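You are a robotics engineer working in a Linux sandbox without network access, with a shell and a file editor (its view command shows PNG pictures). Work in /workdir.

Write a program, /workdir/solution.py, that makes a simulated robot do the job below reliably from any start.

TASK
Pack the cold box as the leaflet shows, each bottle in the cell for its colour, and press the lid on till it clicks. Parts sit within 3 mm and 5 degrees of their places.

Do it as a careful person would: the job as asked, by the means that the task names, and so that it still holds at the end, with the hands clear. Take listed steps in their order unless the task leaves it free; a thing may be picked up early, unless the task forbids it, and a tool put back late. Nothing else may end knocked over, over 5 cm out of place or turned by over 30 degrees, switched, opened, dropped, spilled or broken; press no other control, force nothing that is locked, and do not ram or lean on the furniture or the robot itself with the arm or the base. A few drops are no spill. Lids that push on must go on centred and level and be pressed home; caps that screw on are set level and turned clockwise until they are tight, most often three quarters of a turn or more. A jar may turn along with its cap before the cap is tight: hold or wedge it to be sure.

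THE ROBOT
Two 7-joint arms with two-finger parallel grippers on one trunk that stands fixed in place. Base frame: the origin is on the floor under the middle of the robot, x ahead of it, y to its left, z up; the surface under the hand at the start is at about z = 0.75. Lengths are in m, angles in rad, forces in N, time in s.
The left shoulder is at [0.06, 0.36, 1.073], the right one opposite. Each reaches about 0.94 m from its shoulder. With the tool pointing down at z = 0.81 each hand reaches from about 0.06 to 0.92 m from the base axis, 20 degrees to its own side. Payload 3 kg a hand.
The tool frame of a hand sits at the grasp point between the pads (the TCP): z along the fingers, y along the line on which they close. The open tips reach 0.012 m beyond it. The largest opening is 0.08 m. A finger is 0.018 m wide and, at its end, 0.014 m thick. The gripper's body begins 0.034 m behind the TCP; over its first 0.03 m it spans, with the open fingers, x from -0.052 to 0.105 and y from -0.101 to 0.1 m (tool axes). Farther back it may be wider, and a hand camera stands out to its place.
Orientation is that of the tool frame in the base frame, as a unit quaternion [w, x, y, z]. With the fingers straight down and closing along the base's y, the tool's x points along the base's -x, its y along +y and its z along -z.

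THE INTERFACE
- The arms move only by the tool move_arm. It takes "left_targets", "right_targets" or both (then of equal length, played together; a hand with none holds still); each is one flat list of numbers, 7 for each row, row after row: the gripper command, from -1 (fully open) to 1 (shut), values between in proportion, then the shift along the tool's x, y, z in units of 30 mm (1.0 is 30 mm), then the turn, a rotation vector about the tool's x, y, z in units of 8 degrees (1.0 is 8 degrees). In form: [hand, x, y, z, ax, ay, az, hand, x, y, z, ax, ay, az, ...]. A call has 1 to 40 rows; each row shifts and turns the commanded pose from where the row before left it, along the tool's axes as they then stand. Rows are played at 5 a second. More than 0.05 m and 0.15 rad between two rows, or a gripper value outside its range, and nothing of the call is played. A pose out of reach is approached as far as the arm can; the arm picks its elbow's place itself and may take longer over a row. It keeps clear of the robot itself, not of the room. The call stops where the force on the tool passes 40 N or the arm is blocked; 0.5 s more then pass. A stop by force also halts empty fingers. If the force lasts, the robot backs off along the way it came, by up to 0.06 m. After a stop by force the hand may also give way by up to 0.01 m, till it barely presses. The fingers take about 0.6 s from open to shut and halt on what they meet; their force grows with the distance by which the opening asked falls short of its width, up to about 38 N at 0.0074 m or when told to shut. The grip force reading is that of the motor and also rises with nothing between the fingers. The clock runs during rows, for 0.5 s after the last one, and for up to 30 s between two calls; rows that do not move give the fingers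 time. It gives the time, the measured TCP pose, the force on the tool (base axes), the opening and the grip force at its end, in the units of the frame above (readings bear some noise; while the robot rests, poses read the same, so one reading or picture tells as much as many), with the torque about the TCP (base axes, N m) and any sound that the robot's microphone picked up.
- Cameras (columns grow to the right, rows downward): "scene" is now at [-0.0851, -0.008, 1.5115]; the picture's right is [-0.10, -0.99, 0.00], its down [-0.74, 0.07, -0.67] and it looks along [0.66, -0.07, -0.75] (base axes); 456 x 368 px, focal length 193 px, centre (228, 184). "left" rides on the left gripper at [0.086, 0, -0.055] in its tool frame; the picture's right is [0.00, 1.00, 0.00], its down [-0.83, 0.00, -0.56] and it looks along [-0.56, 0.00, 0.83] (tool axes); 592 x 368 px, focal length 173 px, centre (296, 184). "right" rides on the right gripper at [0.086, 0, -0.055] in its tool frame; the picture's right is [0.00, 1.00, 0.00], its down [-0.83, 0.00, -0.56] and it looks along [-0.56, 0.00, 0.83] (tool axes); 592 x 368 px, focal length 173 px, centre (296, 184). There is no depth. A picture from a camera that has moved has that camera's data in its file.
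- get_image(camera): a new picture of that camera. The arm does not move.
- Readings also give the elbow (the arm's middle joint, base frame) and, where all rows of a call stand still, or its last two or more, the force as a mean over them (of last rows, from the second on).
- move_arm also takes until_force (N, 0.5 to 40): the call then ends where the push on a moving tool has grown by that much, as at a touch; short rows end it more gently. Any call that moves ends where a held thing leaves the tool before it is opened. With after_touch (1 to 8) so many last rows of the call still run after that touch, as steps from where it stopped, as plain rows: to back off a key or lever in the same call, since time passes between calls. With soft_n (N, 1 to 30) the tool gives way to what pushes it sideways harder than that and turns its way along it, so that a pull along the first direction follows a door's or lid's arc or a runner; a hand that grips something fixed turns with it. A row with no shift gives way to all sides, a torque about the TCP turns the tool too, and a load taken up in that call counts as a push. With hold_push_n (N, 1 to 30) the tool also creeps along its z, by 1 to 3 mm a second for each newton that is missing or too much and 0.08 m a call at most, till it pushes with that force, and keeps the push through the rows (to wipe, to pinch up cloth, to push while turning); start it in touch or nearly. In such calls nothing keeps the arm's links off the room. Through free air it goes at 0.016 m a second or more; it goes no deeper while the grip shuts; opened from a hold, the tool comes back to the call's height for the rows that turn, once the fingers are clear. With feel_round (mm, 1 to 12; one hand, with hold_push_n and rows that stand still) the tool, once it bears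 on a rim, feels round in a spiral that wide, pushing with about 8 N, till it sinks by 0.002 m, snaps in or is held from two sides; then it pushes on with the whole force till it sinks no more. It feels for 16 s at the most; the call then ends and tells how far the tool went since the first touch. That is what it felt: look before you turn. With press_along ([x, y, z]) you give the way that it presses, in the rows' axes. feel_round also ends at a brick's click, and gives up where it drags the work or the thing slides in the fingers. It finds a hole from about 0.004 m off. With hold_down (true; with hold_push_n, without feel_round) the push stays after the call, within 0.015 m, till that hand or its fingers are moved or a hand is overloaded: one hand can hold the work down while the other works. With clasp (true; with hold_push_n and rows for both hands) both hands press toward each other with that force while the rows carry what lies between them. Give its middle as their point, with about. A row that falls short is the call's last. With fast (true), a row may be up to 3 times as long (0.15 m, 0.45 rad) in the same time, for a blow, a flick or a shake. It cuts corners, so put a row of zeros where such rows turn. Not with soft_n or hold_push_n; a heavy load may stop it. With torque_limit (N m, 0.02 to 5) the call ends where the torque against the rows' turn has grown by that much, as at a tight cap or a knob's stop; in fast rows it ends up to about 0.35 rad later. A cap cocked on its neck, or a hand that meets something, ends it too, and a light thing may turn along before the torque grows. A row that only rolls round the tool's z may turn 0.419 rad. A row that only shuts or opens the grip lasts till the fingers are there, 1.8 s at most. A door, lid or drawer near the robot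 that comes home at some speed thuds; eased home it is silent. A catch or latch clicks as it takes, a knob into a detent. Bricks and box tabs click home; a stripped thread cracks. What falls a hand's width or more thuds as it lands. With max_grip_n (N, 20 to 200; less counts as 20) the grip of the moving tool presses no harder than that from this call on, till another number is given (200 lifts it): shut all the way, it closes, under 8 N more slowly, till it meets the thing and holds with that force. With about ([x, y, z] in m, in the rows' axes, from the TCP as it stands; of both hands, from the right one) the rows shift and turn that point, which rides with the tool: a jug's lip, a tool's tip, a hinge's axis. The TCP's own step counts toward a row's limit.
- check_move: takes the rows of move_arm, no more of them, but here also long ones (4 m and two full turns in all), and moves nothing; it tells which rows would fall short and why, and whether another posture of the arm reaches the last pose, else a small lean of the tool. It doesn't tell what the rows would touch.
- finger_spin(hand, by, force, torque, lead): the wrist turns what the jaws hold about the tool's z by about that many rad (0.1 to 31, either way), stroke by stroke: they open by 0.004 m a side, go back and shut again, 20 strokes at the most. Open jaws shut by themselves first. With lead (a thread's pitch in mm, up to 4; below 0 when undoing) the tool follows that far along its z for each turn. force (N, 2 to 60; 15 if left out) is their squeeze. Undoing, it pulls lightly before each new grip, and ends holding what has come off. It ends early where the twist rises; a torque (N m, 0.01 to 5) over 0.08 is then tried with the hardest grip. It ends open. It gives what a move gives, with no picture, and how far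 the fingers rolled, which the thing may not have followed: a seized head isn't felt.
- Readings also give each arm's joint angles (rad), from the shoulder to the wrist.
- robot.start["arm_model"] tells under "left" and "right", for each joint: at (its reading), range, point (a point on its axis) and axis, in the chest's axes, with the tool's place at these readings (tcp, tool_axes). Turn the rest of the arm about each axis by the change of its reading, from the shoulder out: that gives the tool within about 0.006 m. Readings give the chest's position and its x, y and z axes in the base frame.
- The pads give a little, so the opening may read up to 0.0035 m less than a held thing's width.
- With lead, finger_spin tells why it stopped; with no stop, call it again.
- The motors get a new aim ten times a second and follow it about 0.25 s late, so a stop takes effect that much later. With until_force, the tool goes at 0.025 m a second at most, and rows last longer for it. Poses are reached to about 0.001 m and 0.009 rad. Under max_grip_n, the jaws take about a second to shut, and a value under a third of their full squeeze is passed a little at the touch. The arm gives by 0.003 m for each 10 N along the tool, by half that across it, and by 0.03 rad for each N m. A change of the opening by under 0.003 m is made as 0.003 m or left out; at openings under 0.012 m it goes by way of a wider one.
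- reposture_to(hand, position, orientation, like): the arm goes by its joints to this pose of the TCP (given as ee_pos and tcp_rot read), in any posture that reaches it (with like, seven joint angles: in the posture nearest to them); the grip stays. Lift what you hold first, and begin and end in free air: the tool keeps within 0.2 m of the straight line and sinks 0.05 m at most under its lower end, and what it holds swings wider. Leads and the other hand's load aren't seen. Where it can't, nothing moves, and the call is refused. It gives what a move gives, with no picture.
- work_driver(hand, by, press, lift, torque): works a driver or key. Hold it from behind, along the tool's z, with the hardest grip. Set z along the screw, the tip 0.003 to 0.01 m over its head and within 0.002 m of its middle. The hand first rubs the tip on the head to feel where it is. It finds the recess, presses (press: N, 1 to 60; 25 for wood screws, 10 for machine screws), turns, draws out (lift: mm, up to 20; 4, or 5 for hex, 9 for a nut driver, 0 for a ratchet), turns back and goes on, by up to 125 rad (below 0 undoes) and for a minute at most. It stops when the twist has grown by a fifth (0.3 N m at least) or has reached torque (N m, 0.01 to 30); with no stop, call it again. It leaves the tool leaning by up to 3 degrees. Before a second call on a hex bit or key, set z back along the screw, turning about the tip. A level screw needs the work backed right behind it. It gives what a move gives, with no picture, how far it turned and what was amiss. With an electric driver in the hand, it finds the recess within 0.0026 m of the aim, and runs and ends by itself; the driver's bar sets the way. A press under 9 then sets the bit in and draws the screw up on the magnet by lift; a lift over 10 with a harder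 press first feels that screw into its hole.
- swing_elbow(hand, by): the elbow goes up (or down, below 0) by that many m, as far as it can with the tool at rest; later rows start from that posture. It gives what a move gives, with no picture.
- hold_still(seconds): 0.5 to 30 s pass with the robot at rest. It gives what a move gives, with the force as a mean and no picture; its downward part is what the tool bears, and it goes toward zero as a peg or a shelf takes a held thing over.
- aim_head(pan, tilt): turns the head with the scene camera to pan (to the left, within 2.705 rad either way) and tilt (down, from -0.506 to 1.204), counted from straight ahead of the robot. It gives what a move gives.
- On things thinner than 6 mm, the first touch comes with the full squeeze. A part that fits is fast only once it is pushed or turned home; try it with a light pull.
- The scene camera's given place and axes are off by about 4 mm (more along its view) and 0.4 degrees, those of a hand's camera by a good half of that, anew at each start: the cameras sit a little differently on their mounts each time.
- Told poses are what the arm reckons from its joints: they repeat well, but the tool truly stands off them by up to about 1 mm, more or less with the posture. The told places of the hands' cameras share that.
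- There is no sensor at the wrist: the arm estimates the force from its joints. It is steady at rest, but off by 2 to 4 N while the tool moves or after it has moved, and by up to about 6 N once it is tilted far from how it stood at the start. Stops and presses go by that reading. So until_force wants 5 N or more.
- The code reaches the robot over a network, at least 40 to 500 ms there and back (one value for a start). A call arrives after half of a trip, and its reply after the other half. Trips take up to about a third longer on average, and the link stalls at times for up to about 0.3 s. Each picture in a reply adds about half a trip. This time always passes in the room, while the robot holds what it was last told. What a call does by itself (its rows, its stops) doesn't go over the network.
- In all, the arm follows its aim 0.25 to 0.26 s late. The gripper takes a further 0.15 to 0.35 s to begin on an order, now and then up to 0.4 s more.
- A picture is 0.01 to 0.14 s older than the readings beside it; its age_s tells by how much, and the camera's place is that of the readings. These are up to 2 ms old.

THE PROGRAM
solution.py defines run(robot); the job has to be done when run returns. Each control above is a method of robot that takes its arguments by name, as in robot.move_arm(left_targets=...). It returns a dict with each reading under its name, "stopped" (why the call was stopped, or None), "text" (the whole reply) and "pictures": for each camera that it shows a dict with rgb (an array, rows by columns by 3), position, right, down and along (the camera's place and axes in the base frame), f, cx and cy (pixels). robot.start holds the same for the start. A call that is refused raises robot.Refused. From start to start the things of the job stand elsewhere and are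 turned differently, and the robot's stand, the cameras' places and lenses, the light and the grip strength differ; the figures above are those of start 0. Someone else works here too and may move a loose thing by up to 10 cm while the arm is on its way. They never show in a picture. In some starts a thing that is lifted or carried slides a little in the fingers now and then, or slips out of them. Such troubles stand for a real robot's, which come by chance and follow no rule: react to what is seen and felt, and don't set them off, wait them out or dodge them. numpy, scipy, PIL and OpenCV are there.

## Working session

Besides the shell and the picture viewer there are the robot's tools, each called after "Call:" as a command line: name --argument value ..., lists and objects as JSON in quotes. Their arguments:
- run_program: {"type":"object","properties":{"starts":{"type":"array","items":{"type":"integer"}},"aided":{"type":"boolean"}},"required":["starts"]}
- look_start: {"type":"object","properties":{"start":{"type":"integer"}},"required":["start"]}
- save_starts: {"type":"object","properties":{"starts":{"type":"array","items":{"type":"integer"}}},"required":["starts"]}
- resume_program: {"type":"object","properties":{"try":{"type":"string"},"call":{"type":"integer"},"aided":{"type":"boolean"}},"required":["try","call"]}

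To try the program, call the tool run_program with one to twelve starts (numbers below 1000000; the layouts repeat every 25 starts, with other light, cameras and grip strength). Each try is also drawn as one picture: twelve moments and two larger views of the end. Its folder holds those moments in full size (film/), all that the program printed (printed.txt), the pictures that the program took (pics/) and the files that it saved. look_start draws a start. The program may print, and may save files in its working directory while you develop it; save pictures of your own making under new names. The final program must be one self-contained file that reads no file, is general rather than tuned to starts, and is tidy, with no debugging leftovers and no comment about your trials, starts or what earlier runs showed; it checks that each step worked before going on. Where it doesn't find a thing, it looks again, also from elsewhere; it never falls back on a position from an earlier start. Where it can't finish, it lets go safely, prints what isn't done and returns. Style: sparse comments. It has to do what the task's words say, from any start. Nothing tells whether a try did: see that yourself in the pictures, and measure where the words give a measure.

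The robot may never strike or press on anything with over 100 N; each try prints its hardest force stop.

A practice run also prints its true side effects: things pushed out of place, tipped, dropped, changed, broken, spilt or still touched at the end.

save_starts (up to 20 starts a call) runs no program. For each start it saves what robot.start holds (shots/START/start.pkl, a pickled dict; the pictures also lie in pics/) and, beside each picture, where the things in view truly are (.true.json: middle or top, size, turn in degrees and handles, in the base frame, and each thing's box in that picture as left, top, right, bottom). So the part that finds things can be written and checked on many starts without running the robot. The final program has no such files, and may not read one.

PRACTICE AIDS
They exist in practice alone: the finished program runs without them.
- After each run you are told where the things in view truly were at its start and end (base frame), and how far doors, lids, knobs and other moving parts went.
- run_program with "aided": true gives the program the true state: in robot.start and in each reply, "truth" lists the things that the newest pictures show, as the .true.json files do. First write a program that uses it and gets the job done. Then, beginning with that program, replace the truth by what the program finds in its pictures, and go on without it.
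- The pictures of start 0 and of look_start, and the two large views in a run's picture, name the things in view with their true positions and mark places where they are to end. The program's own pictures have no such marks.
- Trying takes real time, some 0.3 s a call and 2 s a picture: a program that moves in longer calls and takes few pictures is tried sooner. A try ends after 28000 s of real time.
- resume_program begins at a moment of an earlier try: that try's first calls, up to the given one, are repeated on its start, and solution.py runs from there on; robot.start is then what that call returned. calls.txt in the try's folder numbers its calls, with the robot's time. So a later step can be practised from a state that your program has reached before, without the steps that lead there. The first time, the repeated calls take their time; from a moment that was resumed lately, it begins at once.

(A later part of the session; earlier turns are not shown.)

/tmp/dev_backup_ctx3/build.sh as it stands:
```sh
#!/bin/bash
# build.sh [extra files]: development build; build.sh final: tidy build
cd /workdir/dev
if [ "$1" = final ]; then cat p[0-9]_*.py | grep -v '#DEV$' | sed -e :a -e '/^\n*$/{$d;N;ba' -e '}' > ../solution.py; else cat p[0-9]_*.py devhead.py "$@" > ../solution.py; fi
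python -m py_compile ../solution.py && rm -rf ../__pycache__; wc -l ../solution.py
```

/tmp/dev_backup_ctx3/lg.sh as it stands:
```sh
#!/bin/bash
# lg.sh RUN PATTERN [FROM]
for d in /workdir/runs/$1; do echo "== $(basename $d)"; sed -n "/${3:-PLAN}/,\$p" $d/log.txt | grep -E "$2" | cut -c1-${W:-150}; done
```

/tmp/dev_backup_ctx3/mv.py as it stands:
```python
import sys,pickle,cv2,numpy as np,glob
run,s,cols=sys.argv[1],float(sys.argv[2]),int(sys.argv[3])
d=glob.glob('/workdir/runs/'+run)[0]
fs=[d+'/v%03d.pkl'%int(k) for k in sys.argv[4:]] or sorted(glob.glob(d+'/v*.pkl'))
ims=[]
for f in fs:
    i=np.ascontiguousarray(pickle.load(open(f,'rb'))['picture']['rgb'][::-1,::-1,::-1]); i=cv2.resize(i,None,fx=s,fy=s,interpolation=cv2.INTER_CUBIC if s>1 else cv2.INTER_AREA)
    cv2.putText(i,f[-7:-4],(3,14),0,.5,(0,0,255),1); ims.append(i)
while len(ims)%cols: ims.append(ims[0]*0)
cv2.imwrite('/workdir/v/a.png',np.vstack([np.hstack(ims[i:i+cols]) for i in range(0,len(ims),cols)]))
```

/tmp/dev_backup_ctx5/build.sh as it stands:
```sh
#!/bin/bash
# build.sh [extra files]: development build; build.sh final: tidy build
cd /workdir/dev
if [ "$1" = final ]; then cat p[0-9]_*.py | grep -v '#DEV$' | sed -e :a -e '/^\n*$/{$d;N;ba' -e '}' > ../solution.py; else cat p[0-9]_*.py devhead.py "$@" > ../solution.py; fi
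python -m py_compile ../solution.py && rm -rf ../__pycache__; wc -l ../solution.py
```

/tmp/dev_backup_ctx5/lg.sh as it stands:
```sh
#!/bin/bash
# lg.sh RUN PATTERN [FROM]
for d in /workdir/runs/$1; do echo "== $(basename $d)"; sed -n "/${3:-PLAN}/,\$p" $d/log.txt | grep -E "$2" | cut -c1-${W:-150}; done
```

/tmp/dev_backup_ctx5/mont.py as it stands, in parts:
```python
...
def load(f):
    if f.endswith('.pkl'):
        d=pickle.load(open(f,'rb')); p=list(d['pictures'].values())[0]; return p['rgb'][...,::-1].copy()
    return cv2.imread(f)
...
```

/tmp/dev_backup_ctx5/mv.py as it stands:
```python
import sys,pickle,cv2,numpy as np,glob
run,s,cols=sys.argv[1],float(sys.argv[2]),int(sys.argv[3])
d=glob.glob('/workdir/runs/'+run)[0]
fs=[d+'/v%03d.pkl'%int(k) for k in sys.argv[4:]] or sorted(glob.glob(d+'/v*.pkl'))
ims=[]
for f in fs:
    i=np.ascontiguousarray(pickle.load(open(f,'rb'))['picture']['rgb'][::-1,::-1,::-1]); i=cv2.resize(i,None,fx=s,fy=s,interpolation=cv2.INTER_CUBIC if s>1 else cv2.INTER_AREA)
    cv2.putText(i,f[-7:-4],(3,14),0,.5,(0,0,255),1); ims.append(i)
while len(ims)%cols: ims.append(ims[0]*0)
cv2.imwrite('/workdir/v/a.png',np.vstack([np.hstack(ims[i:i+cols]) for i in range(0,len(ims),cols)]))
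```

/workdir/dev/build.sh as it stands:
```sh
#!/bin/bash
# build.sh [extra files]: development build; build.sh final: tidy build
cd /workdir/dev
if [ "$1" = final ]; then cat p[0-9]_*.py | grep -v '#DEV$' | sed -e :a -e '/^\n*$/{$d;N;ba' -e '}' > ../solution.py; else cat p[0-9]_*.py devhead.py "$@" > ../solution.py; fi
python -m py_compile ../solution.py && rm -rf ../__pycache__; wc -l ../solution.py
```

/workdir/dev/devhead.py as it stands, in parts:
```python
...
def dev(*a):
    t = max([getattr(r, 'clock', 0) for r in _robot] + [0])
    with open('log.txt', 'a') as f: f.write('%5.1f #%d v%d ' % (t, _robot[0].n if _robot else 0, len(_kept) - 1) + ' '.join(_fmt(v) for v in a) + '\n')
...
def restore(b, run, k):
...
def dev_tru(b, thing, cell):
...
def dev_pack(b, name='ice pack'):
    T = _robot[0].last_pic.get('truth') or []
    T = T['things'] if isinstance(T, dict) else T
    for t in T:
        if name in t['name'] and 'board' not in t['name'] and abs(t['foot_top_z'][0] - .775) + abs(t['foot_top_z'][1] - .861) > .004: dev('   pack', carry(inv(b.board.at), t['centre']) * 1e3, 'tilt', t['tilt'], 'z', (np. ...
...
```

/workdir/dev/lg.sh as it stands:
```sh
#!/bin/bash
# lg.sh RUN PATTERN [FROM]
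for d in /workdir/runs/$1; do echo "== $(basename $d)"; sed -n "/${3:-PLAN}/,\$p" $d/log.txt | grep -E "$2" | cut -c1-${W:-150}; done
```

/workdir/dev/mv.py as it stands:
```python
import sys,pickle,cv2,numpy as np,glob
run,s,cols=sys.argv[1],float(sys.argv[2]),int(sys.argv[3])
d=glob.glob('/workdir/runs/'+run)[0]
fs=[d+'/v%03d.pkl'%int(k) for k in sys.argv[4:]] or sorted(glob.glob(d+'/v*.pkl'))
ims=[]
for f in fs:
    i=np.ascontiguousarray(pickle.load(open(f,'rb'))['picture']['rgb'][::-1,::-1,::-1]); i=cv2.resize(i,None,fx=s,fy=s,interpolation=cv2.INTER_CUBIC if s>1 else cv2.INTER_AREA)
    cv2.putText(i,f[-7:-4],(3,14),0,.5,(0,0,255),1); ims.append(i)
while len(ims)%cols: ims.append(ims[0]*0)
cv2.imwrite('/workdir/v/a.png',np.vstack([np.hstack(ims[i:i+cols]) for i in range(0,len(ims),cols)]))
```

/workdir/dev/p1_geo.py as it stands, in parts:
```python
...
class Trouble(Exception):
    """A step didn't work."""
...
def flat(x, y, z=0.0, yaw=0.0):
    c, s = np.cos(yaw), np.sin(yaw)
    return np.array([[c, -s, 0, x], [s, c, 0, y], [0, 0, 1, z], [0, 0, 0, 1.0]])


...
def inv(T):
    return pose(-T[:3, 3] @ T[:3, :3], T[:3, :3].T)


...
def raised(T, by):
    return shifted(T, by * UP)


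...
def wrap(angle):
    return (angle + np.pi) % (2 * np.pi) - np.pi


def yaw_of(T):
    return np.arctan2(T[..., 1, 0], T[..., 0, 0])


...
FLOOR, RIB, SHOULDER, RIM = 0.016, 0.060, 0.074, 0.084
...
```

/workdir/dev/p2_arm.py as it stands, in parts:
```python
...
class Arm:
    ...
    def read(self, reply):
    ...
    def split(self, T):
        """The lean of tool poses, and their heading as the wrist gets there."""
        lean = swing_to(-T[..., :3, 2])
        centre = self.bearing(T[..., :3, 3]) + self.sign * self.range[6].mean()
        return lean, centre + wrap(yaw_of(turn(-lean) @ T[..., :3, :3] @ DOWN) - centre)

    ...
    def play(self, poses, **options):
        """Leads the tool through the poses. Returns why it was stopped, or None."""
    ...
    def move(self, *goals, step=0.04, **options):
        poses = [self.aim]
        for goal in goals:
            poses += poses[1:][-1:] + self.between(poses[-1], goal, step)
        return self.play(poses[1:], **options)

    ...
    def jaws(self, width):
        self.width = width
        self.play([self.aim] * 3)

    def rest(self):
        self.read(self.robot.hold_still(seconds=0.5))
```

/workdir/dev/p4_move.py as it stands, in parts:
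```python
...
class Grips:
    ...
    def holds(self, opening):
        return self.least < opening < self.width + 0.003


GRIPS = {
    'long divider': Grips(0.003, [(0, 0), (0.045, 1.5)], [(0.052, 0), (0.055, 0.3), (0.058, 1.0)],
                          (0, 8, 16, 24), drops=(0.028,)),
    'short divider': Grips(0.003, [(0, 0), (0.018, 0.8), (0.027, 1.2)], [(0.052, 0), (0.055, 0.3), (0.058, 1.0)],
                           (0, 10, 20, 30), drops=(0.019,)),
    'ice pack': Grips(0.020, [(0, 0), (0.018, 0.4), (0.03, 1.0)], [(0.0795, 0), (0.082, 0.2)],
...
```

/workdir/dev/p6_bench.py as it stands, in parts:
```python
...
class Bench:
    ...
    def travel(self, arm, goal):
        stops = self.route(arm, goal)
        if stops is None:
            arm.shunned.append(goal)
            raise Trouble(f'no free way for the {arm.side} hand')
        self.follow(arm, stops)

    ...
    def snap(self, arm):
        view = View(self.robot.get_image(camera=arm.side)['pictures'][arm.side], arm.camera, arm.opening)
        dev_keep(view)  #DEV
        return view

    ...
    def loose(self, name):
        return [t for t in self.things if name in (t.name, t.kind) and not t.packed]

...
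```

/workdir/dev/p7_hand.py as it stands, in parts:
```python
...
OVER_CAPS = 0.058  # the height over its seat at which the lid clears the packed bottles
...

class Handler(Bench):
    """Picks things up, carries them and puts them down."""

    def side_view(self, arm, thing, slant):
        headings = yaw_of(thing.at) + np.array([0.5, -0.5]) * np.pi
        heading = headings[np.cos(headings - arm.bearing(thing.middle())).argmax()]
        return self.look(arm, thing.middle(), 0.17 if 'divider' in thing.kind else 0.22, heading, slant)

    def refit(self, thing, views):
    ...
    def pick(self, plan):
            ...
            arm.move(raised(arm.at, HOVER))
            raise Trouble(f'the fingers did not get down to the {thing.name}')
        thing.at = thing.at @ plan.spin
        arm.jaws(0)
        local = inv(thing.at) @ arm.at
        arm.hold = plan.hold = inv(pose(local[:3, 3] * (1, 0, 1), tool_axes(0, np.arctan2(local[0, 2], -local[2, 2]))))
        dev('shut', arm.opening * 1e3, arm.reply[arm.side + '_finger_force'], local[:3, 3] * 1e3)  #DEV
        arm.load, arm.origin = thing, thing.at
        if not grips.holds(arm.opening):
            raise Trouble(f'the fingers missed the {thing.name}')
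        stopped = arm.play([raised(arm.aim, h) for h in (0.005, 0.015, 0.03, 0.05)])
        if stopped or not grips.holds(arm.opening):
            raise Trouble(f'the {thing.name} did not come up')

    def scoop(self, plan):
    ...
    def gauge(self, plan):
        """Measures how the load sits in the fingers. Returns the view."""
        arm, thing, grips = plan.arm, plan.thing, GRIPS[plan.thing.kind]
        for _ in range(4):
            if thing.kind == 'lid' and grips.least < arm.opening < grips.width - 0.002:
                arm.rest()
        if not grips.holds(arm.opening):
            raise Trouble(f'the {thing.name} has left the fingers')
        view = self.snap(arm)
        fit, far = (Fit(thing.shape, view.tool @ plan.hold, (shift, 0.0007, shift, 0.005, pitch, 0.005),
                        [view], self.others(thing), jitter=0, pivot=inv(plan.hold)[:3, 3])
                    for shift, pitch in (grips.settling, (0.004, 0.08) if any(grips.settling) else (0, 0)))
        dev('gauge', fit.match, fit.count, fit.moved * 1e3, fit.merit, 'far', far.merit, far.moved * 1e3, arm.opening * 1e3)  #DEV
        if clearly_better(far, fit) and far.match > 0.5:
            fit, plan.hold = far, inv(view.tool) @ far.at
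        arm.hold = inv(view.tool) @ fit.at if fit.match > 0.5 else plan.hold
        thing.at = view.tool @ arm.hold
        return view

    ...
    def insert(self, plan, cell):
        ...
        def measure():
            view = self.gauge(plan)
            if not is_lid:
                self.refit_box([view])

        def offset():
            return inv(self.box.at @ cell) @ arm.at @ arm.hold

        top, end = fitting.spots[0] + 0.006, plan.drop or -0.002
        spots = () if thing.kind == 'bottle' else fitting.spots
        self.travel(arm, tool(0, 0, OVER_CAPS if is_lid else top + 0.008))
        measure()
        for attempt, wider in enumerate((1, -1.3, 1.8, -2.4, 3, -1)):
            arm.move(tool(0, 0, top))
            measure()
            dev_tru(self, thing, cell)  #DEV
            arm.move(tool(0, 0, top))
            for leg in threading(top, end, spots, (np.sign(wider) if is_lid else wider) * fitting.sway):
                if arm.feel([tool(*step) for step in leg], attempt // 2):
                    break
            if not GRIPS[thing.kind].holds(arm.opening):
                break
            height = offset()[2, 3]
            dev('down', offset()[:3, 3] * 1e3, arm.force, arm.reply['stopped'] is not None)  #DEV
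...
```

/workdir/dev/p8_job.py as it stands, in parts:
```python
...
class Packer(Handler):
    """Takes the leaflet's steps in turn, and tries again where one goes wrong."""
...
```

```bash
cd /workdir/dev; python mv.py 033_start25 1.1 2 78 79 80 81; for d in /workdir/runs/033*; do echo $d; sed -n '/PLAN lid/,$p' $d/log.txt | grep -E 'PLAN lid|shut|gauge' | head -4 | cut -c1-160; done
```

```text
/workdir/runs/033_start25
617.4 #295 v75 PLAN lid left [15.0 0.0 68.0] lean -30 skew 180 drop 0 cost 2.25 from [-356.7 -54.2 0.3] tilt 0.214 to [-0.7 -1.2 73.7]
633.5 #304 v78 shut 15.5 33.1 [15.0 0.5 67.2]
643.1 #311 v79 gauge 0.482 217 [1.3 -1.6 -0.5 5.8 -2.6 6.9] 6.4 far 28.9 [-4.1 -0.0 14.0 1.2 9.8 1.1] 14.4
644.5 #313 v80 gauge 0.547 214 [0.2 -1.1 -1.6 4.9 -7.9 2.4] 25.9 far 129 [0.7 -0.4 -15.0 -1.7 2.9 1.6] 24.4
/workdir/runs/033_start27
756.4 #363 v98 PLAN lid left [0.0 0.0 68.0] lean 20 skew 180 drop 0 cost 1.11 from [-280.0 -160.0 -0.0] tilt 0.0378 to [-0.5 -0.2 73.9]
773.5 #372 v101 shut 14 41 [0.0 -0.2 70.1]
783.2 #379 v102 gauge 0.344 206 [0.1 0.2 -1.3 4.7 13.0 2.1] -15.6 far 1.12 [2.6 0.1 7.3 6.7 7.6 -1.3] 13.8
784.9 #381 v103 gauge 0.93 186 [0.1 0.0 1.1 -1.7 -8.3 3.8] 111 far 113 [-0.3 0.0 1.2 -1.7 -8.3 3.7] 24.8
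/workdir/runs/033_start28
553.0 #271 v72 PLAN lid left [15.0 0.0 68.0] lean -30 skew 180 drop 0 cost 2.18 from [-352.3 -69.5 0.3] tilt 0.518 to [-2.3 1.2 74.2]
568.7 #280 v75 shut 14.6 38.1 [15.5 1.3 67.9]
578.3 #287 v76 gauge 0.442 212 [1.1 -0.1 0.1 -0.6 -8.4 4.4] 3.55 far -9.94 [3.5 -1.5 -3.5 -1.8 -17.9 9.9] 14.3
580.1 #289 v77 gauge 0.973 201 [1.0 -0.0 0.1 -4.7 6.6 -0.8] 138 far 139 [1.0 -0.0 0.1 -4.7 6.6 -0.8] 25.2
/workdir/runs/033_start29
611.7 #275 v75 PLAN lid left [0.0 0.0 68.0] lean 0 skew 0 drop 0 cost 0.279 from [-316.4 -47.8 -0.2] tilt 0.143 to [0.1 -0.2 74.0]
629.1 #284 v78 shut 13.8 45.2 [0.6 -0.1 68.8]
640.5 #291 v79 gauge 0.572 190 [0.1 -0.6 -0.4 -0.0 -2.1 -1.9] 36.2 far 36.7 [3.6 -0.1 -5.1 1.0 -2.7 -3.0] 13.8
643.2 #294 v80 gauge 0.947 182 [-0.4 0.1 0.1 0.9 1.7 0.7] 110 far 110 [-0.4 0.1 0.1 0.9 1.7 0.7] 25
/workdir/runs/033_start32
476.5 #252 v68 PLAN lid left [-15.0 0.0 68.0] lean 20 skew 0 drop 0 cost 2.06 from [-335.6 -64.5 0.7] tilt 0.563 to [0.4 -0.6 74.0]
499.5 #262 v71 shut 15 33.5 [-14.9 0.4 68.8]
509.4 #269 v72 gauge 0.45 179 [0.4 -0.8 2.3 -1.3 10.6 -4.5] 4.47 far 10.7 [4.3 -0.1 3.1 1.9 6.9 1.8] 14.2
511.4 #272 v73 gauge 0.907 176 [-0.6 0.2 -3.0 2.5 4.4 1.6] 99 far 103 [-1.6 0.3 -2.9 1.3 4.3 1.7] 25.2
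/workdir/runs/033_start33
886.3 #397 v114 PLAN lid left [0.0 0.0 68.0] lean 20 skew 0 drop 0 cost 0.927 from [-319.1 -85.2 0.9] tilt 0.24 to [-0.3 0.6 73.9]
902.4 #406 v117 shut 15.9 29.1 [-0.0 -0.4 69.2]
912.9 #413 v118 gauge 0.4 194 [-0.2 -0.9 1.5 -1.7 9.6 -3.2] 1.05 far 6.34 [2.3 0.1 2.4 -0.9 6.2 1.3] 14.5
914.5 #415 v119 gauge 0.519 180 [0.6 0.2 1.6 3.6 23.8 5.0] 17.5 far 112 [1.2 -0.1 -5.5 2.5 -15.3 -1.8] 23.5
/workdir/runs/033_start34
728.3 #336 v96 PLAN lid left [0.0 0.0 68.0] lean 20 skew 0 drop 0 cost 0.891 from [-310.7 -93.1 0.1] tilt 0.401 to [-0.8 0.7 74.5]
745.0 #345 v99 shut 14.8 38.4 [-0.4 0.0 68.1]
755.7 #352 v100 gauge 0.338 192 [0.0 0.4 0.8 1.8 14.6 -0.2] -10.2 far 3.96 [1.8 0.6 -5.0 4.6 106.1 3.8] 14
757.9 #354 v101 gauge 0.822 176 [-0.3 0.2 0.4 -9.3 -2.1 -2.4] 80.2 far 82.3 [-1.9 0.2 0.6 -9.5 -1.9 -2.3] 25
/workdir/runs/033_start35
555.5 #258 v68 PLAN lid left [0.0 0.0 68.0] lean 0 skew 0 drop 0 cost 0.311 from [-308.5 -5.5 0.3] tilt 0.579 to [-0.7 -0.1 74.2]
582.4 #269 v71 shut 17.9 21.7 [0.1 0.3 67.8]
592.3 #276 v72 gauge 0.59 187 [0.5 1.4 -2.3 -0.2 -5.2 -2.6] 30.1 far 42.7 [2.5 1.7 -6.1 3.7 -10.0 2.8] 15.4
594.3 #278 v73 gauge 0.917 182 [0.0 -0.5 0.3 -1.2 -4.1 2.3] 109 far 109 [0.0 -0.5 0.3 -1.2 -4.1 2.3] 25.1
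/workdir/runs/033_start36
754.8 #308 v81 PLAN lid left [0.0 0.0 68.0] lean 10 skew 180 drop 0 cost 0.667 from [-245.0 -160.0 0.0] tilt 0.0351 to [0.2 0.9 73.3]
777.2 #317 v84 shut 15.8 34.2 [0.4 -0.3 69.6]
790.4 #324 v85 gauge 0.269 202 [0.7 0.2 0.7 1.3 -3.7 -4.5] -21.1 far 8.38 [-1.6 -0.9 -5.5 -2.5 10.9 6.8] 14
793.5 #327 v86 gauge 0.652 208 [-0.1 0.7 5.7 -2.9 -9.3 5.4] 53 far 133 [0.7 0.5 7.1 2.4 2.3 -4.5] 25.2
/workdir/runs/033_start37
566.5 #253 v69 PLAN lid left [-15.0 0.0 68.0] lean 20 skew 0 drop 0 cost 1.31 from [-309.8 -68.6 0.4] tilt 0.143 to [1.2 -0.2 73.8]
586.2 #262 v72 shut 15.6 26.7 [-15.3 0.2 68.0]
598.6 #269 v73 gauge 0.391 182 [-0.1 0.4 0.6 1.2 3.3 0.5] -1.43 far 14.6 [2.6 -0.4 3.2 2.9 8.3 3.1] 15
601.0 #271 v74 gauge 0.958 169 [-0.3 0.1 0.9 7.7 4.8 6.7] 112 far 113 [-1.3 0.1 1.0 7.5 4.7 6.9] 24.9
/workdir/runs/033_start38
652.6 #289 v75 PLAN lid right [0.0 0.0 68.0] lean 0 skew 0 drop 0 cost 0.309 from [350.0 -20.0 0.0] tilt 0.064 to [1.0 1.1 73.1]
679.6 #300 v78 shut 18.2 25 [0.1 -1.6 67.9]
690.2 #307 v79 gauge 0.556 192 [-0.8 -1.1 -4.5 -4.4 2.9 4.6] 26.5 far 36.9 [3.7 0.1 -6.6 -0.1 -1.8 0.5] 15.1
693.1 #310 v80 gauge 0.969 182 [-0.9 -0.2 1.7 -1.9 -4.6 -1.8] 121 far 122 [-1.1 -0.2 1.7 -1.9 -4.7 -1.9] 25.5
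/workdir/runs/033_start39
666.8 #306 v82 PLAN lid right [0.0 0.0 68.0] lean 0 skew 180 drop 0 cost 0.311 from [350.0 15.0 0.0] tilt 0.0298 to [-0.9 0.8 74.5]
697.0 #317 v85 shut 14.6 36.8 [0.1 -0.2 68.8]
706.8 #324 v86 gauge 0.561 195 [-0.2 -0.3 -1.2 -2.9 -6.2 -4.2] 34.6 far 37.8 [4.7 0.9 -3.1 1.3 -2.1 -0.7] 14.1
709.2 #327 v87 gauge 0.953 183 [-0.7 0.2 2.1 -17.5 -1.2 0.0] 113 far 115 [-2.3 0.1 3.7 -2.6 2.7 -3.0] 25.2
```

View /workdir/v/a.png

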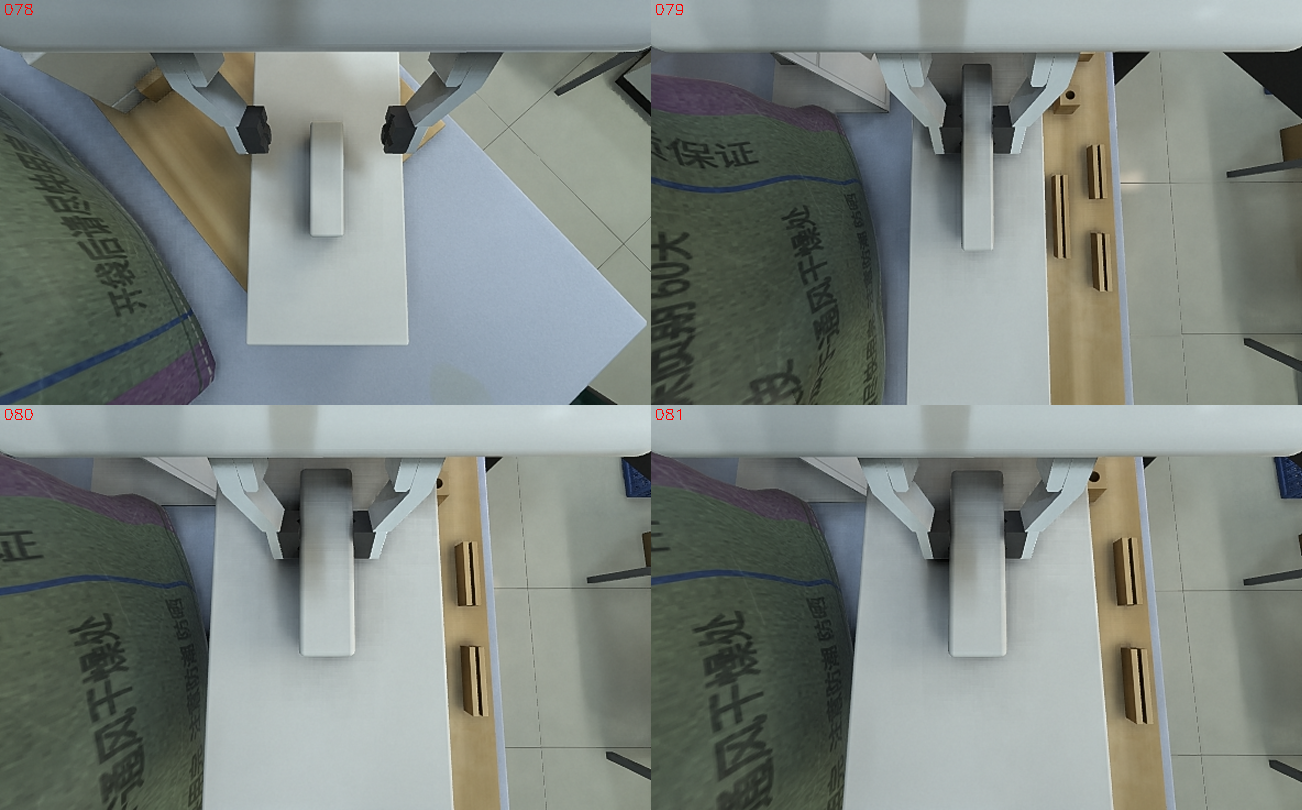

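```bash
cd /workdir/dev; cat e11.py; sed -n '400,408p' ../runs/033_start33/calls.txt
cat > e12.py <<'EOF'

def work(self):
    restore(self, '033_start33', 117)
    arm = self.arms[0]; lid = self.loose('lid')[0]
    arm.width = arm.opening
    def rd(tag): dev(tag, 'open', arm.opening * 1e3, 'ff', arm.reply['left_finger_force'], arm.force, (inv(self.box.at) @ arm.at)[:3, 3] * 1e3, arm.reply['stopped'])
    for w in WS:
        arm.jaws(w); rd('jaws %.0f' % (w * 1e3)); self.snap(arm)
    local = inv(lid.at) @ arm.at
    arm.hold = inv(local); arm.load = lid
    arm.play([raised(arm.aim, h) for h in (0.005, 0.015, 0.03, 0.05)]); rd('up'); self.snap(arm); dev_pack(self, 'lid')
    tool = lambda h: self.box.at @ flat(0, 0, SHOULDER + h, 0) @ inv(arm.hold)
    if abs(wrap(yaw_of(tool(0)) - yaw_of(arm.aim))) > 2: tool = lambda h: self.box.at @ flat(0, 0, SHOULDER + h, np.pi) @ inv(arm.hold)
    self.travel(arm, tool(0.058)); rd('over'); self.snap(arm); dev_tru(self, lid, flat(0, 0, SHOULDER))
    for h in np.arange(0.054, 0.012, -0.004):
        arm.move(tool(h)); rd('h %.0f' % (h * 1e3))
    self.snap(arm); dev_tru(self, lid, flat(0, 0, SHOULDER))
    raise SystemError
Packer.work = work
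WS = (0.0,)
EOF
./build.sh e12.py
```

```text
def _work(self):
    s=self.robot.start
    run='025_start33' if s['clock']<300 else '025_start36'
    restore(self,run,37)
    self.arms[0].width=.034
    self.to_do=[STEPS[4],STEPS[5]]+[(b.name,None) for b in self.loose('bottle')]
    for k in range(3):
        try:
            self.recover('ice pack'); self.pack(*STEPS[4]); break
        except Trouble as e: dev('TROUBLE',e)
Packer.work=_work
400 892.6 s move_arm
401 892.9 s get_image
402 896.0 s move_arm
403 896.3 s get_image
404 897.5 s move_arm
405 900.2 s move_arm
406 902.4 s move_arm
407 904.0 s move_arm
408 907.8 s move_arm
2210 ../solution.py
```

Call:
resume_program --try "033_start33" --call 405 --aided true

```text
start 33: the program ran to its end; ended at 920 s after 18 calls; force stops 0; side effects: cold lid is still touched; picture: runs/034_start33/film.png
truly, at the start (base frame, m): long divider middle [0.672, 0.148, 0.787], turned -135.0 degrees; short divider middle [0.679, 0.233, 0.787], turned -135.0 degrees; short divider middle [0.587, 0.142, 0.787], turned -135.0 degrees; ice pack middle [0.469, -0.023, 0.802], turned -135.0 degrees; ice pack middle [0.412, -0.08, 0.802], turned -135.0 degrees; pink yoghurt bottle middle [0.524, -0.261, 0.805], turned 16.0 degrees; yellow yoghurt bottle middle [0.369, -0.252, 0.771], turned -46.0 degrees; green yoghurt bottle middle [0.495, -0.123, 0.805], turned 65.0 degrees; yellow yoghurt bottle middle [0.686, -0.197, 0.794], turned -31.0 degrees; green yoghurt bottle middle [0.46, -0.306, 0.796], turned -145.0 degrees; pink yoghurt bottle middle [0.552, -0.19, 0.805], turned 151.0 degrees; temperature logger middle [0.54, 0.033, 0.803], turned -135.0 degrees; cold box lid middle [0.904, 0.325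, 0.795], turned 5.0 degrees; cold box leaflet middle [0.659, -0.374, 0.883], turned -135.0 degrees; packing board middle [0.695, 0.083, 0.767], turned -135.0 degrees; cold box middle [0.739, 0.039, 0.801], turned -135.0 degrees
truly, at the end (base frame, m): cold box lid middle [0.739, 0.039, 0.878], turned 45.0 degrees; cold box middle [0.739, 0.04, 0.801], turned -135.0 degrees; packing board middle [0.695, 0.083, 0.767], turned -135.0 degrees; woven sack middle [1.023, -0.096, 1.122]; cold box leaflet middle [0.661, -0.374, 0.883], turned -136.0 degrees
```

```bash
cd /workdir/runs; cat 034*/log.txt | cut -c1-170
```

```text
902.5 #1 v-1 jaws 0 open 15.9 ff 28.7 [-1.1 -0.4 0.1] [-319.3 -85.6 69.9] None
902.5 #2 v-1 KEY taken 
904.4 #3 v0 up open 14.7 ff 29.2 [-0.3 -0.4 -2.4] [-319.4 -86.4 119.5] None
904.4 #4 v1    pack [-319.2 -85.4 86.1] tilt 0 z [50.0 122.0]
908.7 #5 v1 over open 17 ff 30 [0.4 -1.4 0.5] [-0.5 0.9 200.7] None
908.7 #6 v2    true [-0.7 0.7 52.0] tilt 1 span 4 boxerr [0.4 0.2 -0.3 -1.2 0.4 -1.7]
910.0 #7 v2 h 54 open 25.3 ff 29.6 [-0.9 -0.2 0.0] [-0.4 0.6 197.2] None
911.0 #8 v2 h 50 open 25.3 ff 29 [-0.9 -1.2 0.8] [-0.2 0.8 192.9] None
911.9 #9 v2 h 46 open 25.3 ff 29.5 [0.1 -0.6 -0.1] [-0.9 0.2 188.9] None
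912.9 #10 v2 h 42 open 25.3 ff 29.3 [-0.4 -1.1 0.0] [-0.3 0.2 185.0] None
913.9 #11 v2 h 38 open 25.3 ff 28.9 [-0.4 -1.9 0.2] [-0.4 0.6 181.1] None
914.8 #12 v2 h 34 open 25.3 ff 29.1 [0.1 -2.2 0.1] [-0.2 0.7 176.5] None
915.8 #13 v2 h 30 open 25.3 ff 28.8 [-0.5 -2.3 0.1] [-0.4 0.6 173.0] None
916.7 #14 v2 h 26 open 25.3 ff 29.5 [-0.5 -2.1 -0.3] [-0.6 0.7 168.6] None
917.7 #15 v2 h 22 open 25.3 ff 28.7 [-0.5 -1.5 0.2] [-0.4 1.0 165.0] None
918.7 #16 v2 h 18 open 25.3 ff 29.6 [-1.0 -0.5 -0.5] [-0.4 1.0 160.8] None
919.6 #17 v2 h 14 open 25.3 ff 29 [-1.6 -0.7 -1.1] [-0.3 1.0 157.7] None
919.6 #18 v3    true [0.7 0.7 9.0] tilt 0 span 2 boxerr [0.4 0.2 -0.3 -1.2 0.4 -1.7]
919.6 #18 v3 CRASH Traceback (most recent call last):
  File "solution.py", line 2188, in run
    _run(Rec(robot))
    ~~~~^^^^^^^^^^^^
  File "solution.py", line 2099, in run
    packer.work()
    ~~~~~~~~~~~^^
  File "solution.py", line 2208, in work
    raise SystemError
SystemError
```

```bash
cd /workdir/dev; sed -i 's/^WS = .*/WS = (0.024, 0.021)/' e12.py; ./build.sh e12.py
```

```text
2210 ../solution.py
```

Call:
resume_program --try "033_start33" --call 405 --aided true

```text
start 33: the program ran to its end; ended at 924 s after 20 calls; force stops 0; side effects: none; picture: runs/035_start33/film.png
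truly, at the start (base frame, m): long divider middle [0.672, 0.148, 0.787], turned -135.0 degrees; short divider middle [0.679, 0.233, 0.787], turned -135.0 degrees; short divider middle [0.587, 0.142, 0.787], turned -135.0 degrees; ice pack middle [0.469, -0.023, 0.802], turned -135.0 degrees; ice pack middle [0.412, -0.08, 0.802], turned -135.0 degrees; pink yoghurt bottle middle [0.524, -0.261, 0.805], turned 16.0 degrees; yellow yoghurt bottle middle [0.369, -0.252, 0.771], turned -46.0 degrees; green yoghurt bottle middle [0.495, -0.123, 0.805], turned 65.0 degrees; yellow yoghurt bottle middle [0.686, -0.197, 0.794], turned -31.0 degrees; green yoghurt bottle middle [0.46, -0.306, 0.796], turned -145.0 degrees; pink yoghurt bottle middle [0.552, -0.19, 0.805], turned 151.0 degrees; temperature logger middle [0.54, 0.033, 0.803], turned -135.0 degrees; cold box lid middle [0.904, 0.325, 0.795], turned 5.0 degrees; cold box leaflet middle [0.659, -0.374, 0.883], turned -135.0 degrees; packing board middle [0.695, 0.083, 0.767], turned -135.0 degrees; cold box middle [0.739, 0.039, 0.801], turned -135.0 degrees
truly, at the end (base frame, m): long divider middle [0.739, 0.04, 0.803], turned -135.0 degrees; short divider middle [0.756, 0.058, 0.803], turned 135.0 degrees; short divider middle [0.721, 0.023, 0.803], turned 135.0 degrees; ice pack middle [0.815, 0.115, 0.818], turned -135.0 degrees; ice pack middle [0.663, -0.035, 0.818], turned -135.0 degrees; pink yoghurt bottle middle [0.687, 0.021, 0.821], turned 76.0 degrees; yellow yoghurt bottle middle [0.759, 0.022, 0.821], turned 174.0 degrees; green yoghurt bottle middle [0.722, -0.014, 0.821], turned 64.0 degrees; yellow yoghurt bottle middle [0.757, 0.093, 0.821], turned -33.0 degrees; green yoghurt bottle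 middle [0.722, 0.058, 0.821], turned -85.0 degrees; pink yoghurt bottle middle [0.793, 0.057, 0.821], turned 165.0 degrees; temperature logger middle [0.659, -0.002, 0.819], turned -135.0 degrees; cold box lid middle [0.904, 0.326, 0.795], turned 4.0 degrees; cold box middle [0.739, 0.04, 0.801], turned -135.0 degrees; packing board middle [0.695, 0.083, 0.767], turned -135.0 degrees; woven sack middle [1.023, -0.096, 1.122]
```

```bash
cd /workdir/runs; cat 035*/log.txt | cut -c1-170 | grep -v -E '^ +(File|_run|~|packer|raise)'
```

```text
902.6 #1 v-1 STOP stopped in row 3 (left hand): the held thing left the tool; the commanded pose is now the measured one
902.6 #1 v-1 jaws 24 open 23.7 ff 3.2 [-1.0 -0.4 -0.7] [-319.1 -85.7 69.3] stopped in row 3 (left hand): the held thing left the tool; the commanded pose is now the measu
902.6 #2 v-1 KEY taken 
905.2 #3 v0 STOP stopped in row 3 (left hand): the held thing left the tool; the commanded pose is now the measured one
905.2 #3 v0 jaws 21 open 18.4 ff 20.1 [-0.9 -0.2 -0.9] [-319.0 -85.7 69.4] stopped in row 3 (left hand): the held thing left the tool; the commanded pose is now the measu
907.7 #5 v1 up open 18.4 ff 2.1 [-0.2 -2.4 0.2] [-319.1 -85.9 119.7] None
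907.7 #6 v2    pack [-319.2 -85.4 36.1] tilt 0 z [0.0 72.0]
912.0 #7 v2 over open 20.9 ff 0 [-0.3 -0.5 -0.8] [-0.7 1.1 199.9] None
912.0 #8 v3    true [-318.9 -85.6 -74.0] tilt 0 span -0 boxerr [0.4 0.2 -0.3 -1.2 0.4 -1.7]
913.3 #9 v3 h 54 open 20.9 ff 0 [0.3 -0.6 0.1] [-0.4 1.0 196.3] None
914.2 #10 v3 h 50 open 20.9 ff 0 [-0.6 -1.4 0.1] [-0.3 0.8 192.4] None
915.2 #11 v3 h 46 open 20.9 ff 0 [0.1 -1.2 0.2] [0.1 0.9 188.6] None
916.2 #12 v3 h 42 open 20.9 ff 0 [-1.0 -0.8 0.3] [-0.0 0.8 184.9] None
917.1 #13 v3 h 38 open 20.9 ff 0 [-1.3 -1.6 0.4] [-0.1 1.0 180.3] None
918.1 #14 v3 h 34 open 20.9 ff 0 [-1.1 -2.0 -0.2] [0.1 1.3 176.6] None
919.0 #15 v3 h 30 open 20.9 ff 0 [-0.8 -1.4 1.2] [-0.5 0.5 172.6] None
920.0 #16 v3 h 26 open 20.9 ff 0.1 [-0.1 -1.6 0.9] [-0.6 0.5 168.6] None
921.0 #17 v3 h 22 open 20.9 ff 0.1 [-0.7 -1.9 0.3] [-0.6 0.9 164.4] None
922.0 #18 v3 h 18 open 20.9 ff 0 [-0.7 -1.5 0.2] [-0.3 0.1 160.2] None
923.0 #19 v3 h 14 open 20.9 ff 0.1 [-1.7 -1.8 0.2] [-0.3 0.3 156.8] None
923.0 #20 v4    true [-318.9 -85.6 -74.0] tilt 0 span -0 boxerr [0.4 0.2 -0.3 -1.2 0.4 -1.7]
923.0 #20 v4 CRASH Traceback (most recent call last):
SystemError
```

```bash
cd /workdir/dev; python - <<'EOF'
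import re
p='p7_hand.py'; s=open(p).read()
s=s.replace("""        for _ in range(4):
            if thing.kind == 'lid' and grips.least < arm.opening < grips.width - 0.002:
                arm.rest()
        if not grips.holds(arm.opening):
            raise Trouble(f'the {thing.name} has left the fingers')
        view = self.snap(arm)
""","""        if not grips.holds(arm.opening):
            raise Trouble(f'the {thing.name} has left the fingers')
        view = self.snap(arm)
        if is_squashed(arm):
            return view
""")
s=s.replace("""class Handler(Bench):""","""def is_squashed(arm):
    \"\"\"The foam lid gives in the fingers, and can't be measured till it has its shape again.\"\"\"
    return arm.load.kind == 'lid' and arm.opening < GRIPS['lid'].width - 0.002


class Handler(Bench):""")
s=s.replace("""OVER_CAPS if is_lid else top + 0.008))
        measure()
""","""OVER_CAPS if is_lid else top + 0.008))
        for height in np.arange(OVER_CAPS, top, -0.004)[1:]:
            if is_squashed(arm):
                arm.move(tool(0, 0, height))
        measure()
""")
open(p,'w').write(s)
EOF
W=175 ./lg.sh '033*' '(STAGE|PLAN) .* bottle .* tilt [0-9][0-9]|STAGE lid|DRAW|no room' 'board'
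```

```text
== 033_start25
347.6 #176 v48 STAGE yellow bottle right [-3.2 0.0 88.9] lean 54 skew 0 drop 0 cost 2.96 from [299.7 102.9 4.6] tilt 42.8 to [350.0 50.0 0.0]
500.7 #235 v60 STAGE yellow bottle right [0.0 0.0 86.5] lean -63 skew 180 drop 0 cost 3.97 from [419.0 -24.1 12.8] tilt 90.6 to [350.0 -20.0 0.0]
== 033_start27
564.0 #279 v77 STAGE green bottle right [0.0 0.0 86.5] lean -63 skew 180 drop 0 cost 3.22 from [200.2 12.9 22.9] tilt 91 to [245.0 -20.0 0.0]
667.7 #325 v88 DRAW [19.9 -37.0 64.7] 25.8 [-4.0 -59.9 0.0]
696.5 #336 v92 DRAW [70.0 -27.1 64.7] 25.8 [56.4 -20.4 -0.0]
713.4 #345 v95 STAGE lid left [0.0 0.0 68.0] lean -30 skew -18 drop 0 cost 4.65 from [-265.8 -147.1 0.5] tilt 0.263 to [-280.0 -160.0 -0.0]
== 033_start28
478.1 #240 v65 STAGE pink bottle right [-3.2 0.0 88.9] lean 54 skew 0 drop 0 cost 2.84 from [274.0 96.9 5.1] tilt 46.6 to [350.0 50.0 -0.0]
== 033_start29
397.6 #182 v49 PLAN green bottle left [0.0 0.0 86.5] lean 36 skew 0 drop 0 cost 2.08 from [412.5 51.8 12.5] tilt 90.4 to [51.3 26.0 16.2]
405.7 #184 v50 TROUBLE no room for the fingers at the green bottle
432.2 #199 v57 PLAN green bottle left [-2.4 0.0 89.7] lean 36 skew 0 drop 0 cost 2.34 from [412.3 51.9 13.1] tilt 91 to [51.3 26.0 16.2]
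465.4 #214 v61 STAGE yellow bottle left [-6.2 0.0 89.7] lean 63 skew -15 drop 0 cost 3.95 from [411.1 -37.9 13.0] tilt 90.9 to [350.0 15.0 0.0]
549.5 #245 v67 PLAN green bottle left [-2.4 0.0 89.7] lean 36 skew 0 drop 0 cost 2.04 from [406.9 -98.5 13.9] tilt 90.9 to [0.6 -26.5 15.9]
== 033_start32
== 033_start33
441.7 #203 v56 STAGE yellow bottle left [0.0 0.0 86.5] lean -90 skew 180 drop 0 cost 4.35 from [422.3 -55.3 13.1] tilt 90.6 to [350.0 -55.0 0.0]
599.7 #273 v75 STAGE yellow bottle left [6.9 0.0 87.6] lean -81 skew -165 drop 0 cost 5.01 from [204.3 95.3 3.7] tilt 49.5 to [280.0 -90.0 0.0]
664.6 #298 v84 STAGE yellow bottle right [7.0 0.0 86.5] lean -90 skew -165 drop 0 cost 5.36 from [204.0 94.8 4.4] tilt 50.6 to [280.0 -20.0 0.0]
752.1 #337 v99 STAGE yellow bottle right [7.0 0.0 86.5] lean -90 skew 180 drop 0 cost 5.26 from [201.3 104.9 3.0] tilt 45.4 to [280.0 -20.0 0.0]
== 033_start34
502.2 #237 v67 STAGE yellow bottle left [0.0 0.0 86.5] lean -90 skew 180 drop 0 cost 4.19 from [421.5 -71.1 12.8] tilt 90.1 to [350.0 -90.0 0.0]
553.9 #262 v75 STAGE yellow bottle right [0.0 0.0 86.5] lean -63 skew 180 drop 0 cost 5.33 from [444.9 -69.1 13.1] tilt 90.7 to [350.0 -90.0 0.0]
592.4 #277 v82 STAGE yellow bottle left [0.0 0.0 86.5] lean -90 skew 180 drop 0 cost 6.84 from [444.9 -70.2 12.9] tilt 90.4 to [350.0 -90.0 0.0]
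== 033_start35
460.2 #211 v56 PLAN yellow bottle right [-2.4 0.0 89.7] lean 36 skew 0 drop 0 cost 1.99 from [423.3 -189.9 13.2] tilt 91.1 to [-50.8 -26.3 15.4]
== 033_start36
691.0 #288 v78 STAGE lid left [28.0 0.0 68.0] lean -48 skew -34 drop 0 cost 7.93 from [-318.4 -62.9 0.3] tilt 0.509 to [-245.0 -160.0 0.0]
== 033_start37
== 033_start38
497.3 #224 v61 STAGE green bottle right [-3.8 0.0 87.7] lean 72 skew 0 drop 0 cost 3.72 from [379.4 99.6 9.0] tilt 61.3 to [350.0 50.0 0.0]
602.6 #269 v71 STAGE lid left [-15.0 0.0 68.0] lean 20 skew 180 drop 0 cost 3.09 from [-306.5 -143.5 -0.6] tilt 0.0375 to [350.0 -20.0 0.0]
== 033_start39
433.8 #208 v56 STAGE yellow bottle right [0.0 0.0 86.5] lean 36 skew 0 drop 0 cost 4.23 from [417.8 -79.5 13.0] tilt 90.8 to [210.0 -90.0 -0.0]
450.9 #210 v57 TROUBLE no room for the fingers at the yellow bottle
483.1 #226 v64 STAGE yellow bottle right [-2.4 0.0 89.7] lean 36 skew 0 drop 0 cost 4.34 from [417.4 -79.4 13.1] tilt 90.9 to [210.0 -90.0 -0.0]
617.5 #286 v78 STAGE lid left [-28.0 0.0 68.0] lean 30 skew 0 drop 0 cost 4.34 from [-297.1 -50.2 0.6] tilt 0.367 to [350.0 15.0 0.0]
```

```bash
cd /workdir/dev; cat > t21.py <<'EOF'
import glob,pickle,json,numpy as np,sys
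def things(p):
    T=p.get('truth') or []
    return T['things'] if isinstance(T,dict) else T
for d in sorted(glob.glob('/workdir/runs/'+sys.argv[1])):
    i=int(d.split('start')[1])%25
    S={}
    for c in ['scene','right','left']:
        try:
            for x in json.load(open(f'/workdir/shots/{i}/pics/000_{c}.true.json'))['things']: S[(x['name'],tuple(x['centre']))]=x
        except Exception as e: pass
    S=list(S.values()); out=[]
    fs=sorted(glob.glob(d+'/v*.pkl'))[:16]
    for f in fs:
        for t in things(pickle.load(open(f,'rb'))):
            if 'bottle' in t['name'] or 'lid' in t['name'] or t['name']=='cold box':
                ds=[np.linalg.norm(np.array(t['centre'])-s['centre']) for s in S if s['name']==t['name']]
                if ds and min(ds)>.006: out.append((f[-7:-4],t['name'],round(min(ds)*1e3)))
    if out: print(d[-12:],out[:4])
EOF
python t21.py '0[23]*'
```

```text
/020_start27 [('014', 'cold box lid', 47), ('015', 'cold box lid', 47)]
/020_start30 [('015', 'cold box lid', 176)]
/034_start33 [('000', 'pink yoghurt bottle', 251), ('000', 'yellow yoghurt bottle', 232), ('000', 'green yoghurt bottle', 252), ('000', 'yellow yoghurt bottle', 300)]
/035_start33 [('000', 'pink yoghurt bottle', 251), ('000', 'yellow yoghurt bottle', 232), ('000', 'green yoghurt bottle', 252), ('000', 'yellow yoghurt bottle', 300)]
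```

```bash
cd /workdir/runs; grep -l "not where" */log.txt | head -30; grep -h "refit" 02[4-9]*/log.txt 033*/log.txt | python -c "
import sys,re
for l in sys.stdin:
    b=re.findall(r'\[([^\]]*)\]',l)
    m=[float(x) for x in b[1].split()]
    if max(abs(m[0]),abs(m[1]))>3.5: print(l.strip()[:150])
"; ls | wc -l
```

```text
015_start33/log.txt
021_start29/log.txt
025_start33/log.txt
025_start36/log.txt
595.1 #292 v77 refit lid [94.1 92.0] 574 [-4.1 -1.8 1.1 -3.9 -0.5 6.0] 350 345 1
662.7 #310 v82 refit lid [94.8 91.0] 562 [4.2 -0.5 1.3 3.1 0.3 -6.2] 328 329 1
770.3 #314 v84 refit lid [90.5 92.7] 573 [-8.7 0.3 0.7 2.8 0.7 0.8] 339 337 1
86
```

```bash
cd /workdir/runs; for r in 015_start33 021_start29 025_start33 025_start36; do echo == $r; grep -B4 -m1 "not where" $r/log.txt | cut -c1-170; done
```

```text
== 015_start33
463.7 #215 v60 bottle green 0.77 0.85 [287.1 -57.7 45.5] 0.482
463.7 #215 v60 bottle yellow 0.469 0.581 [199.0 133.3 33.9] 28.4
463.7 #215 v60 PLAN yellow bottle left [0.0 0.0 86.5] lean 0 drop 0 cost 0.0841 from [182.5 147.6 -6.5] tilt 28.4 to [-1.4 25.2 16.6]
474.4 #218 v61 refit yellow bottle [45.0] 126 [2.5 -1.0 -0.0 -12.5 -10.7 -0.0] 11.5 9.47 0.714
474.4 #218 v61 TROUBLE the yellow bottle is not where it was
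== 021_start29
614.7 #289 v77 KEY stops so far 1, the hardest at 42 N
614.7 #289 v77 TROUBLE the left hand did not get through (stopped in row 16 (left hand): the force on the tool passed its limit at 42 N (the readings are from after the s
641.5 #305 v83 lid 0.709 [250.3 149.5 -5.7] -180
655.0 #307 v84 refit lid [43.8] 252 [2.7 -0.6 -0.1 2.5 -9.8 4.2] 22.5 28 1
655.0 #307 v84 TROUBLE the lid is not where it was
== 025_start33
266.1 #129 v37 STOP stopped in row 4 (left hand): the held thing left the tool; the commanded pose is now the measured one
266.1 #129 v37 TROUBLE the left hand did not get through (stopped in row 4 (left hand): the held thing left the tool; the commanded pose is now the measured one)
272.3 #133 v37 PLAN ice pack left [0.0 0.0 79.5] lean 0 skew 0 drop 0.006 cost 0.472 from [315.1 -145.7 0.2] tilt 0.299 to [106.2 -0.9 16.1]
280.2 #137 v39 refit ice pack [17.4 47.1] 225 [2.7 2.9 0.8 -51.0 -14.1 2.3] -1.18 6.13 1
280.2 #137 v39 TROUBLE the ice pack is not where it was
== 025_start36
316.5 #132 v37 STOP stopped in row 4 (left hand): the held thing left the tool; the commanded pose is now the measured one
316.5 #132 v37 TROUBLE the left hand did not get through (stopped in row 4 (left hand): the held thing left the tool; the commanded pose is now the measured one)
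323.4 #136 v37 PLAN ice pack left [0.0 0.0 79.5] lean 0 skew 0 drop 0.006 cost 0.471 from [235.3 -146.0 0.1] tilt 0.148 to [108.5 0.2 17.2]
331.6 #140 v39 refit ice pack [41.2 33.7] 224 [0.0 2.3 -1.4 -48.2 11.3 16.4] -1.95 25.7 1
331.6 #140 v39 TROUBLE the ice pack is not where it was
```

```bash
cd /workdir/dev; grep -E "TROUBLE|bottle green|STAGE|PLAN green|FAILED" ../runs/025_start32/log.txt | cut -c1-170 | tail -22; ls ../runs/025_start32/v*.pkl | tail -1
```

```text
 28.0 #17 v7 bottle green 0.796 0.854 [185.0 -57.5 46.1] 0.288
 28.0 #17 v7 bottle green 0.778 0.884 [338.4 64.9 45.9] 0.366
370.2 #191 v52 PLAN green bottle right [0.0 0.0 86.5] lean 0 skew 165 drop 0 cost 0.000784 from [185.0 -57.8 0.1] tilt 0.288 to [50.8 26.5 16.0]
419.9 #221 v60 PLAN green bottle right [0.0 0.0 86.5] lean 0 skew 135 drop 0 cost 0.018 from [338.6 65.1 -0.1] tilt 0.366 to [-0.6 -25.7 16.0]
433.6 #228 v61 TROUBLE the right hand did not get through (stopped in row 5 (right hand): the held thing left the tool; the commanded pose is now the measured one)
448.5 #240 v65 bottle green 0.555 0.846 [264.4 141.5 11.5] 90.2
448.5 #240 v65 TROUBLE no grip on the green bottle
462.4 #248 v69 bottle green 0.542 0.835 [264.2 141.7 11.0] 90.2
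462.4 #248 v69 TROUBLE no grip on the green bottle
476.2 #256 v73 bottle green 0.559 0.827 [264.5 140.6 11.9] 90.5
476.2 #256 v73 TROUBLE no grip on the green bottle
490.1 #264 v77 bottle green 0.545 0.832 [264.2 141.2 11.5] 90.2
490.1 #264 v77 TROUBLE no grip on the green bottle
509.6 #274 v81 bottle green 0.538 0.839 [264.4 141.9 10.7] 90.2
509.6 #274 v81 TROUBLE no grip on the green bottle
524.5 #282 v85 bottle green 0.547 0.844 [264.3 141.1 11.7] 90.1
524.5 #282 v85 TROUBLE no grip on the green bottle
524.5 #282 v85 FAILED no grip on the green bottle
../runs/025_start32/v085.pkl
```

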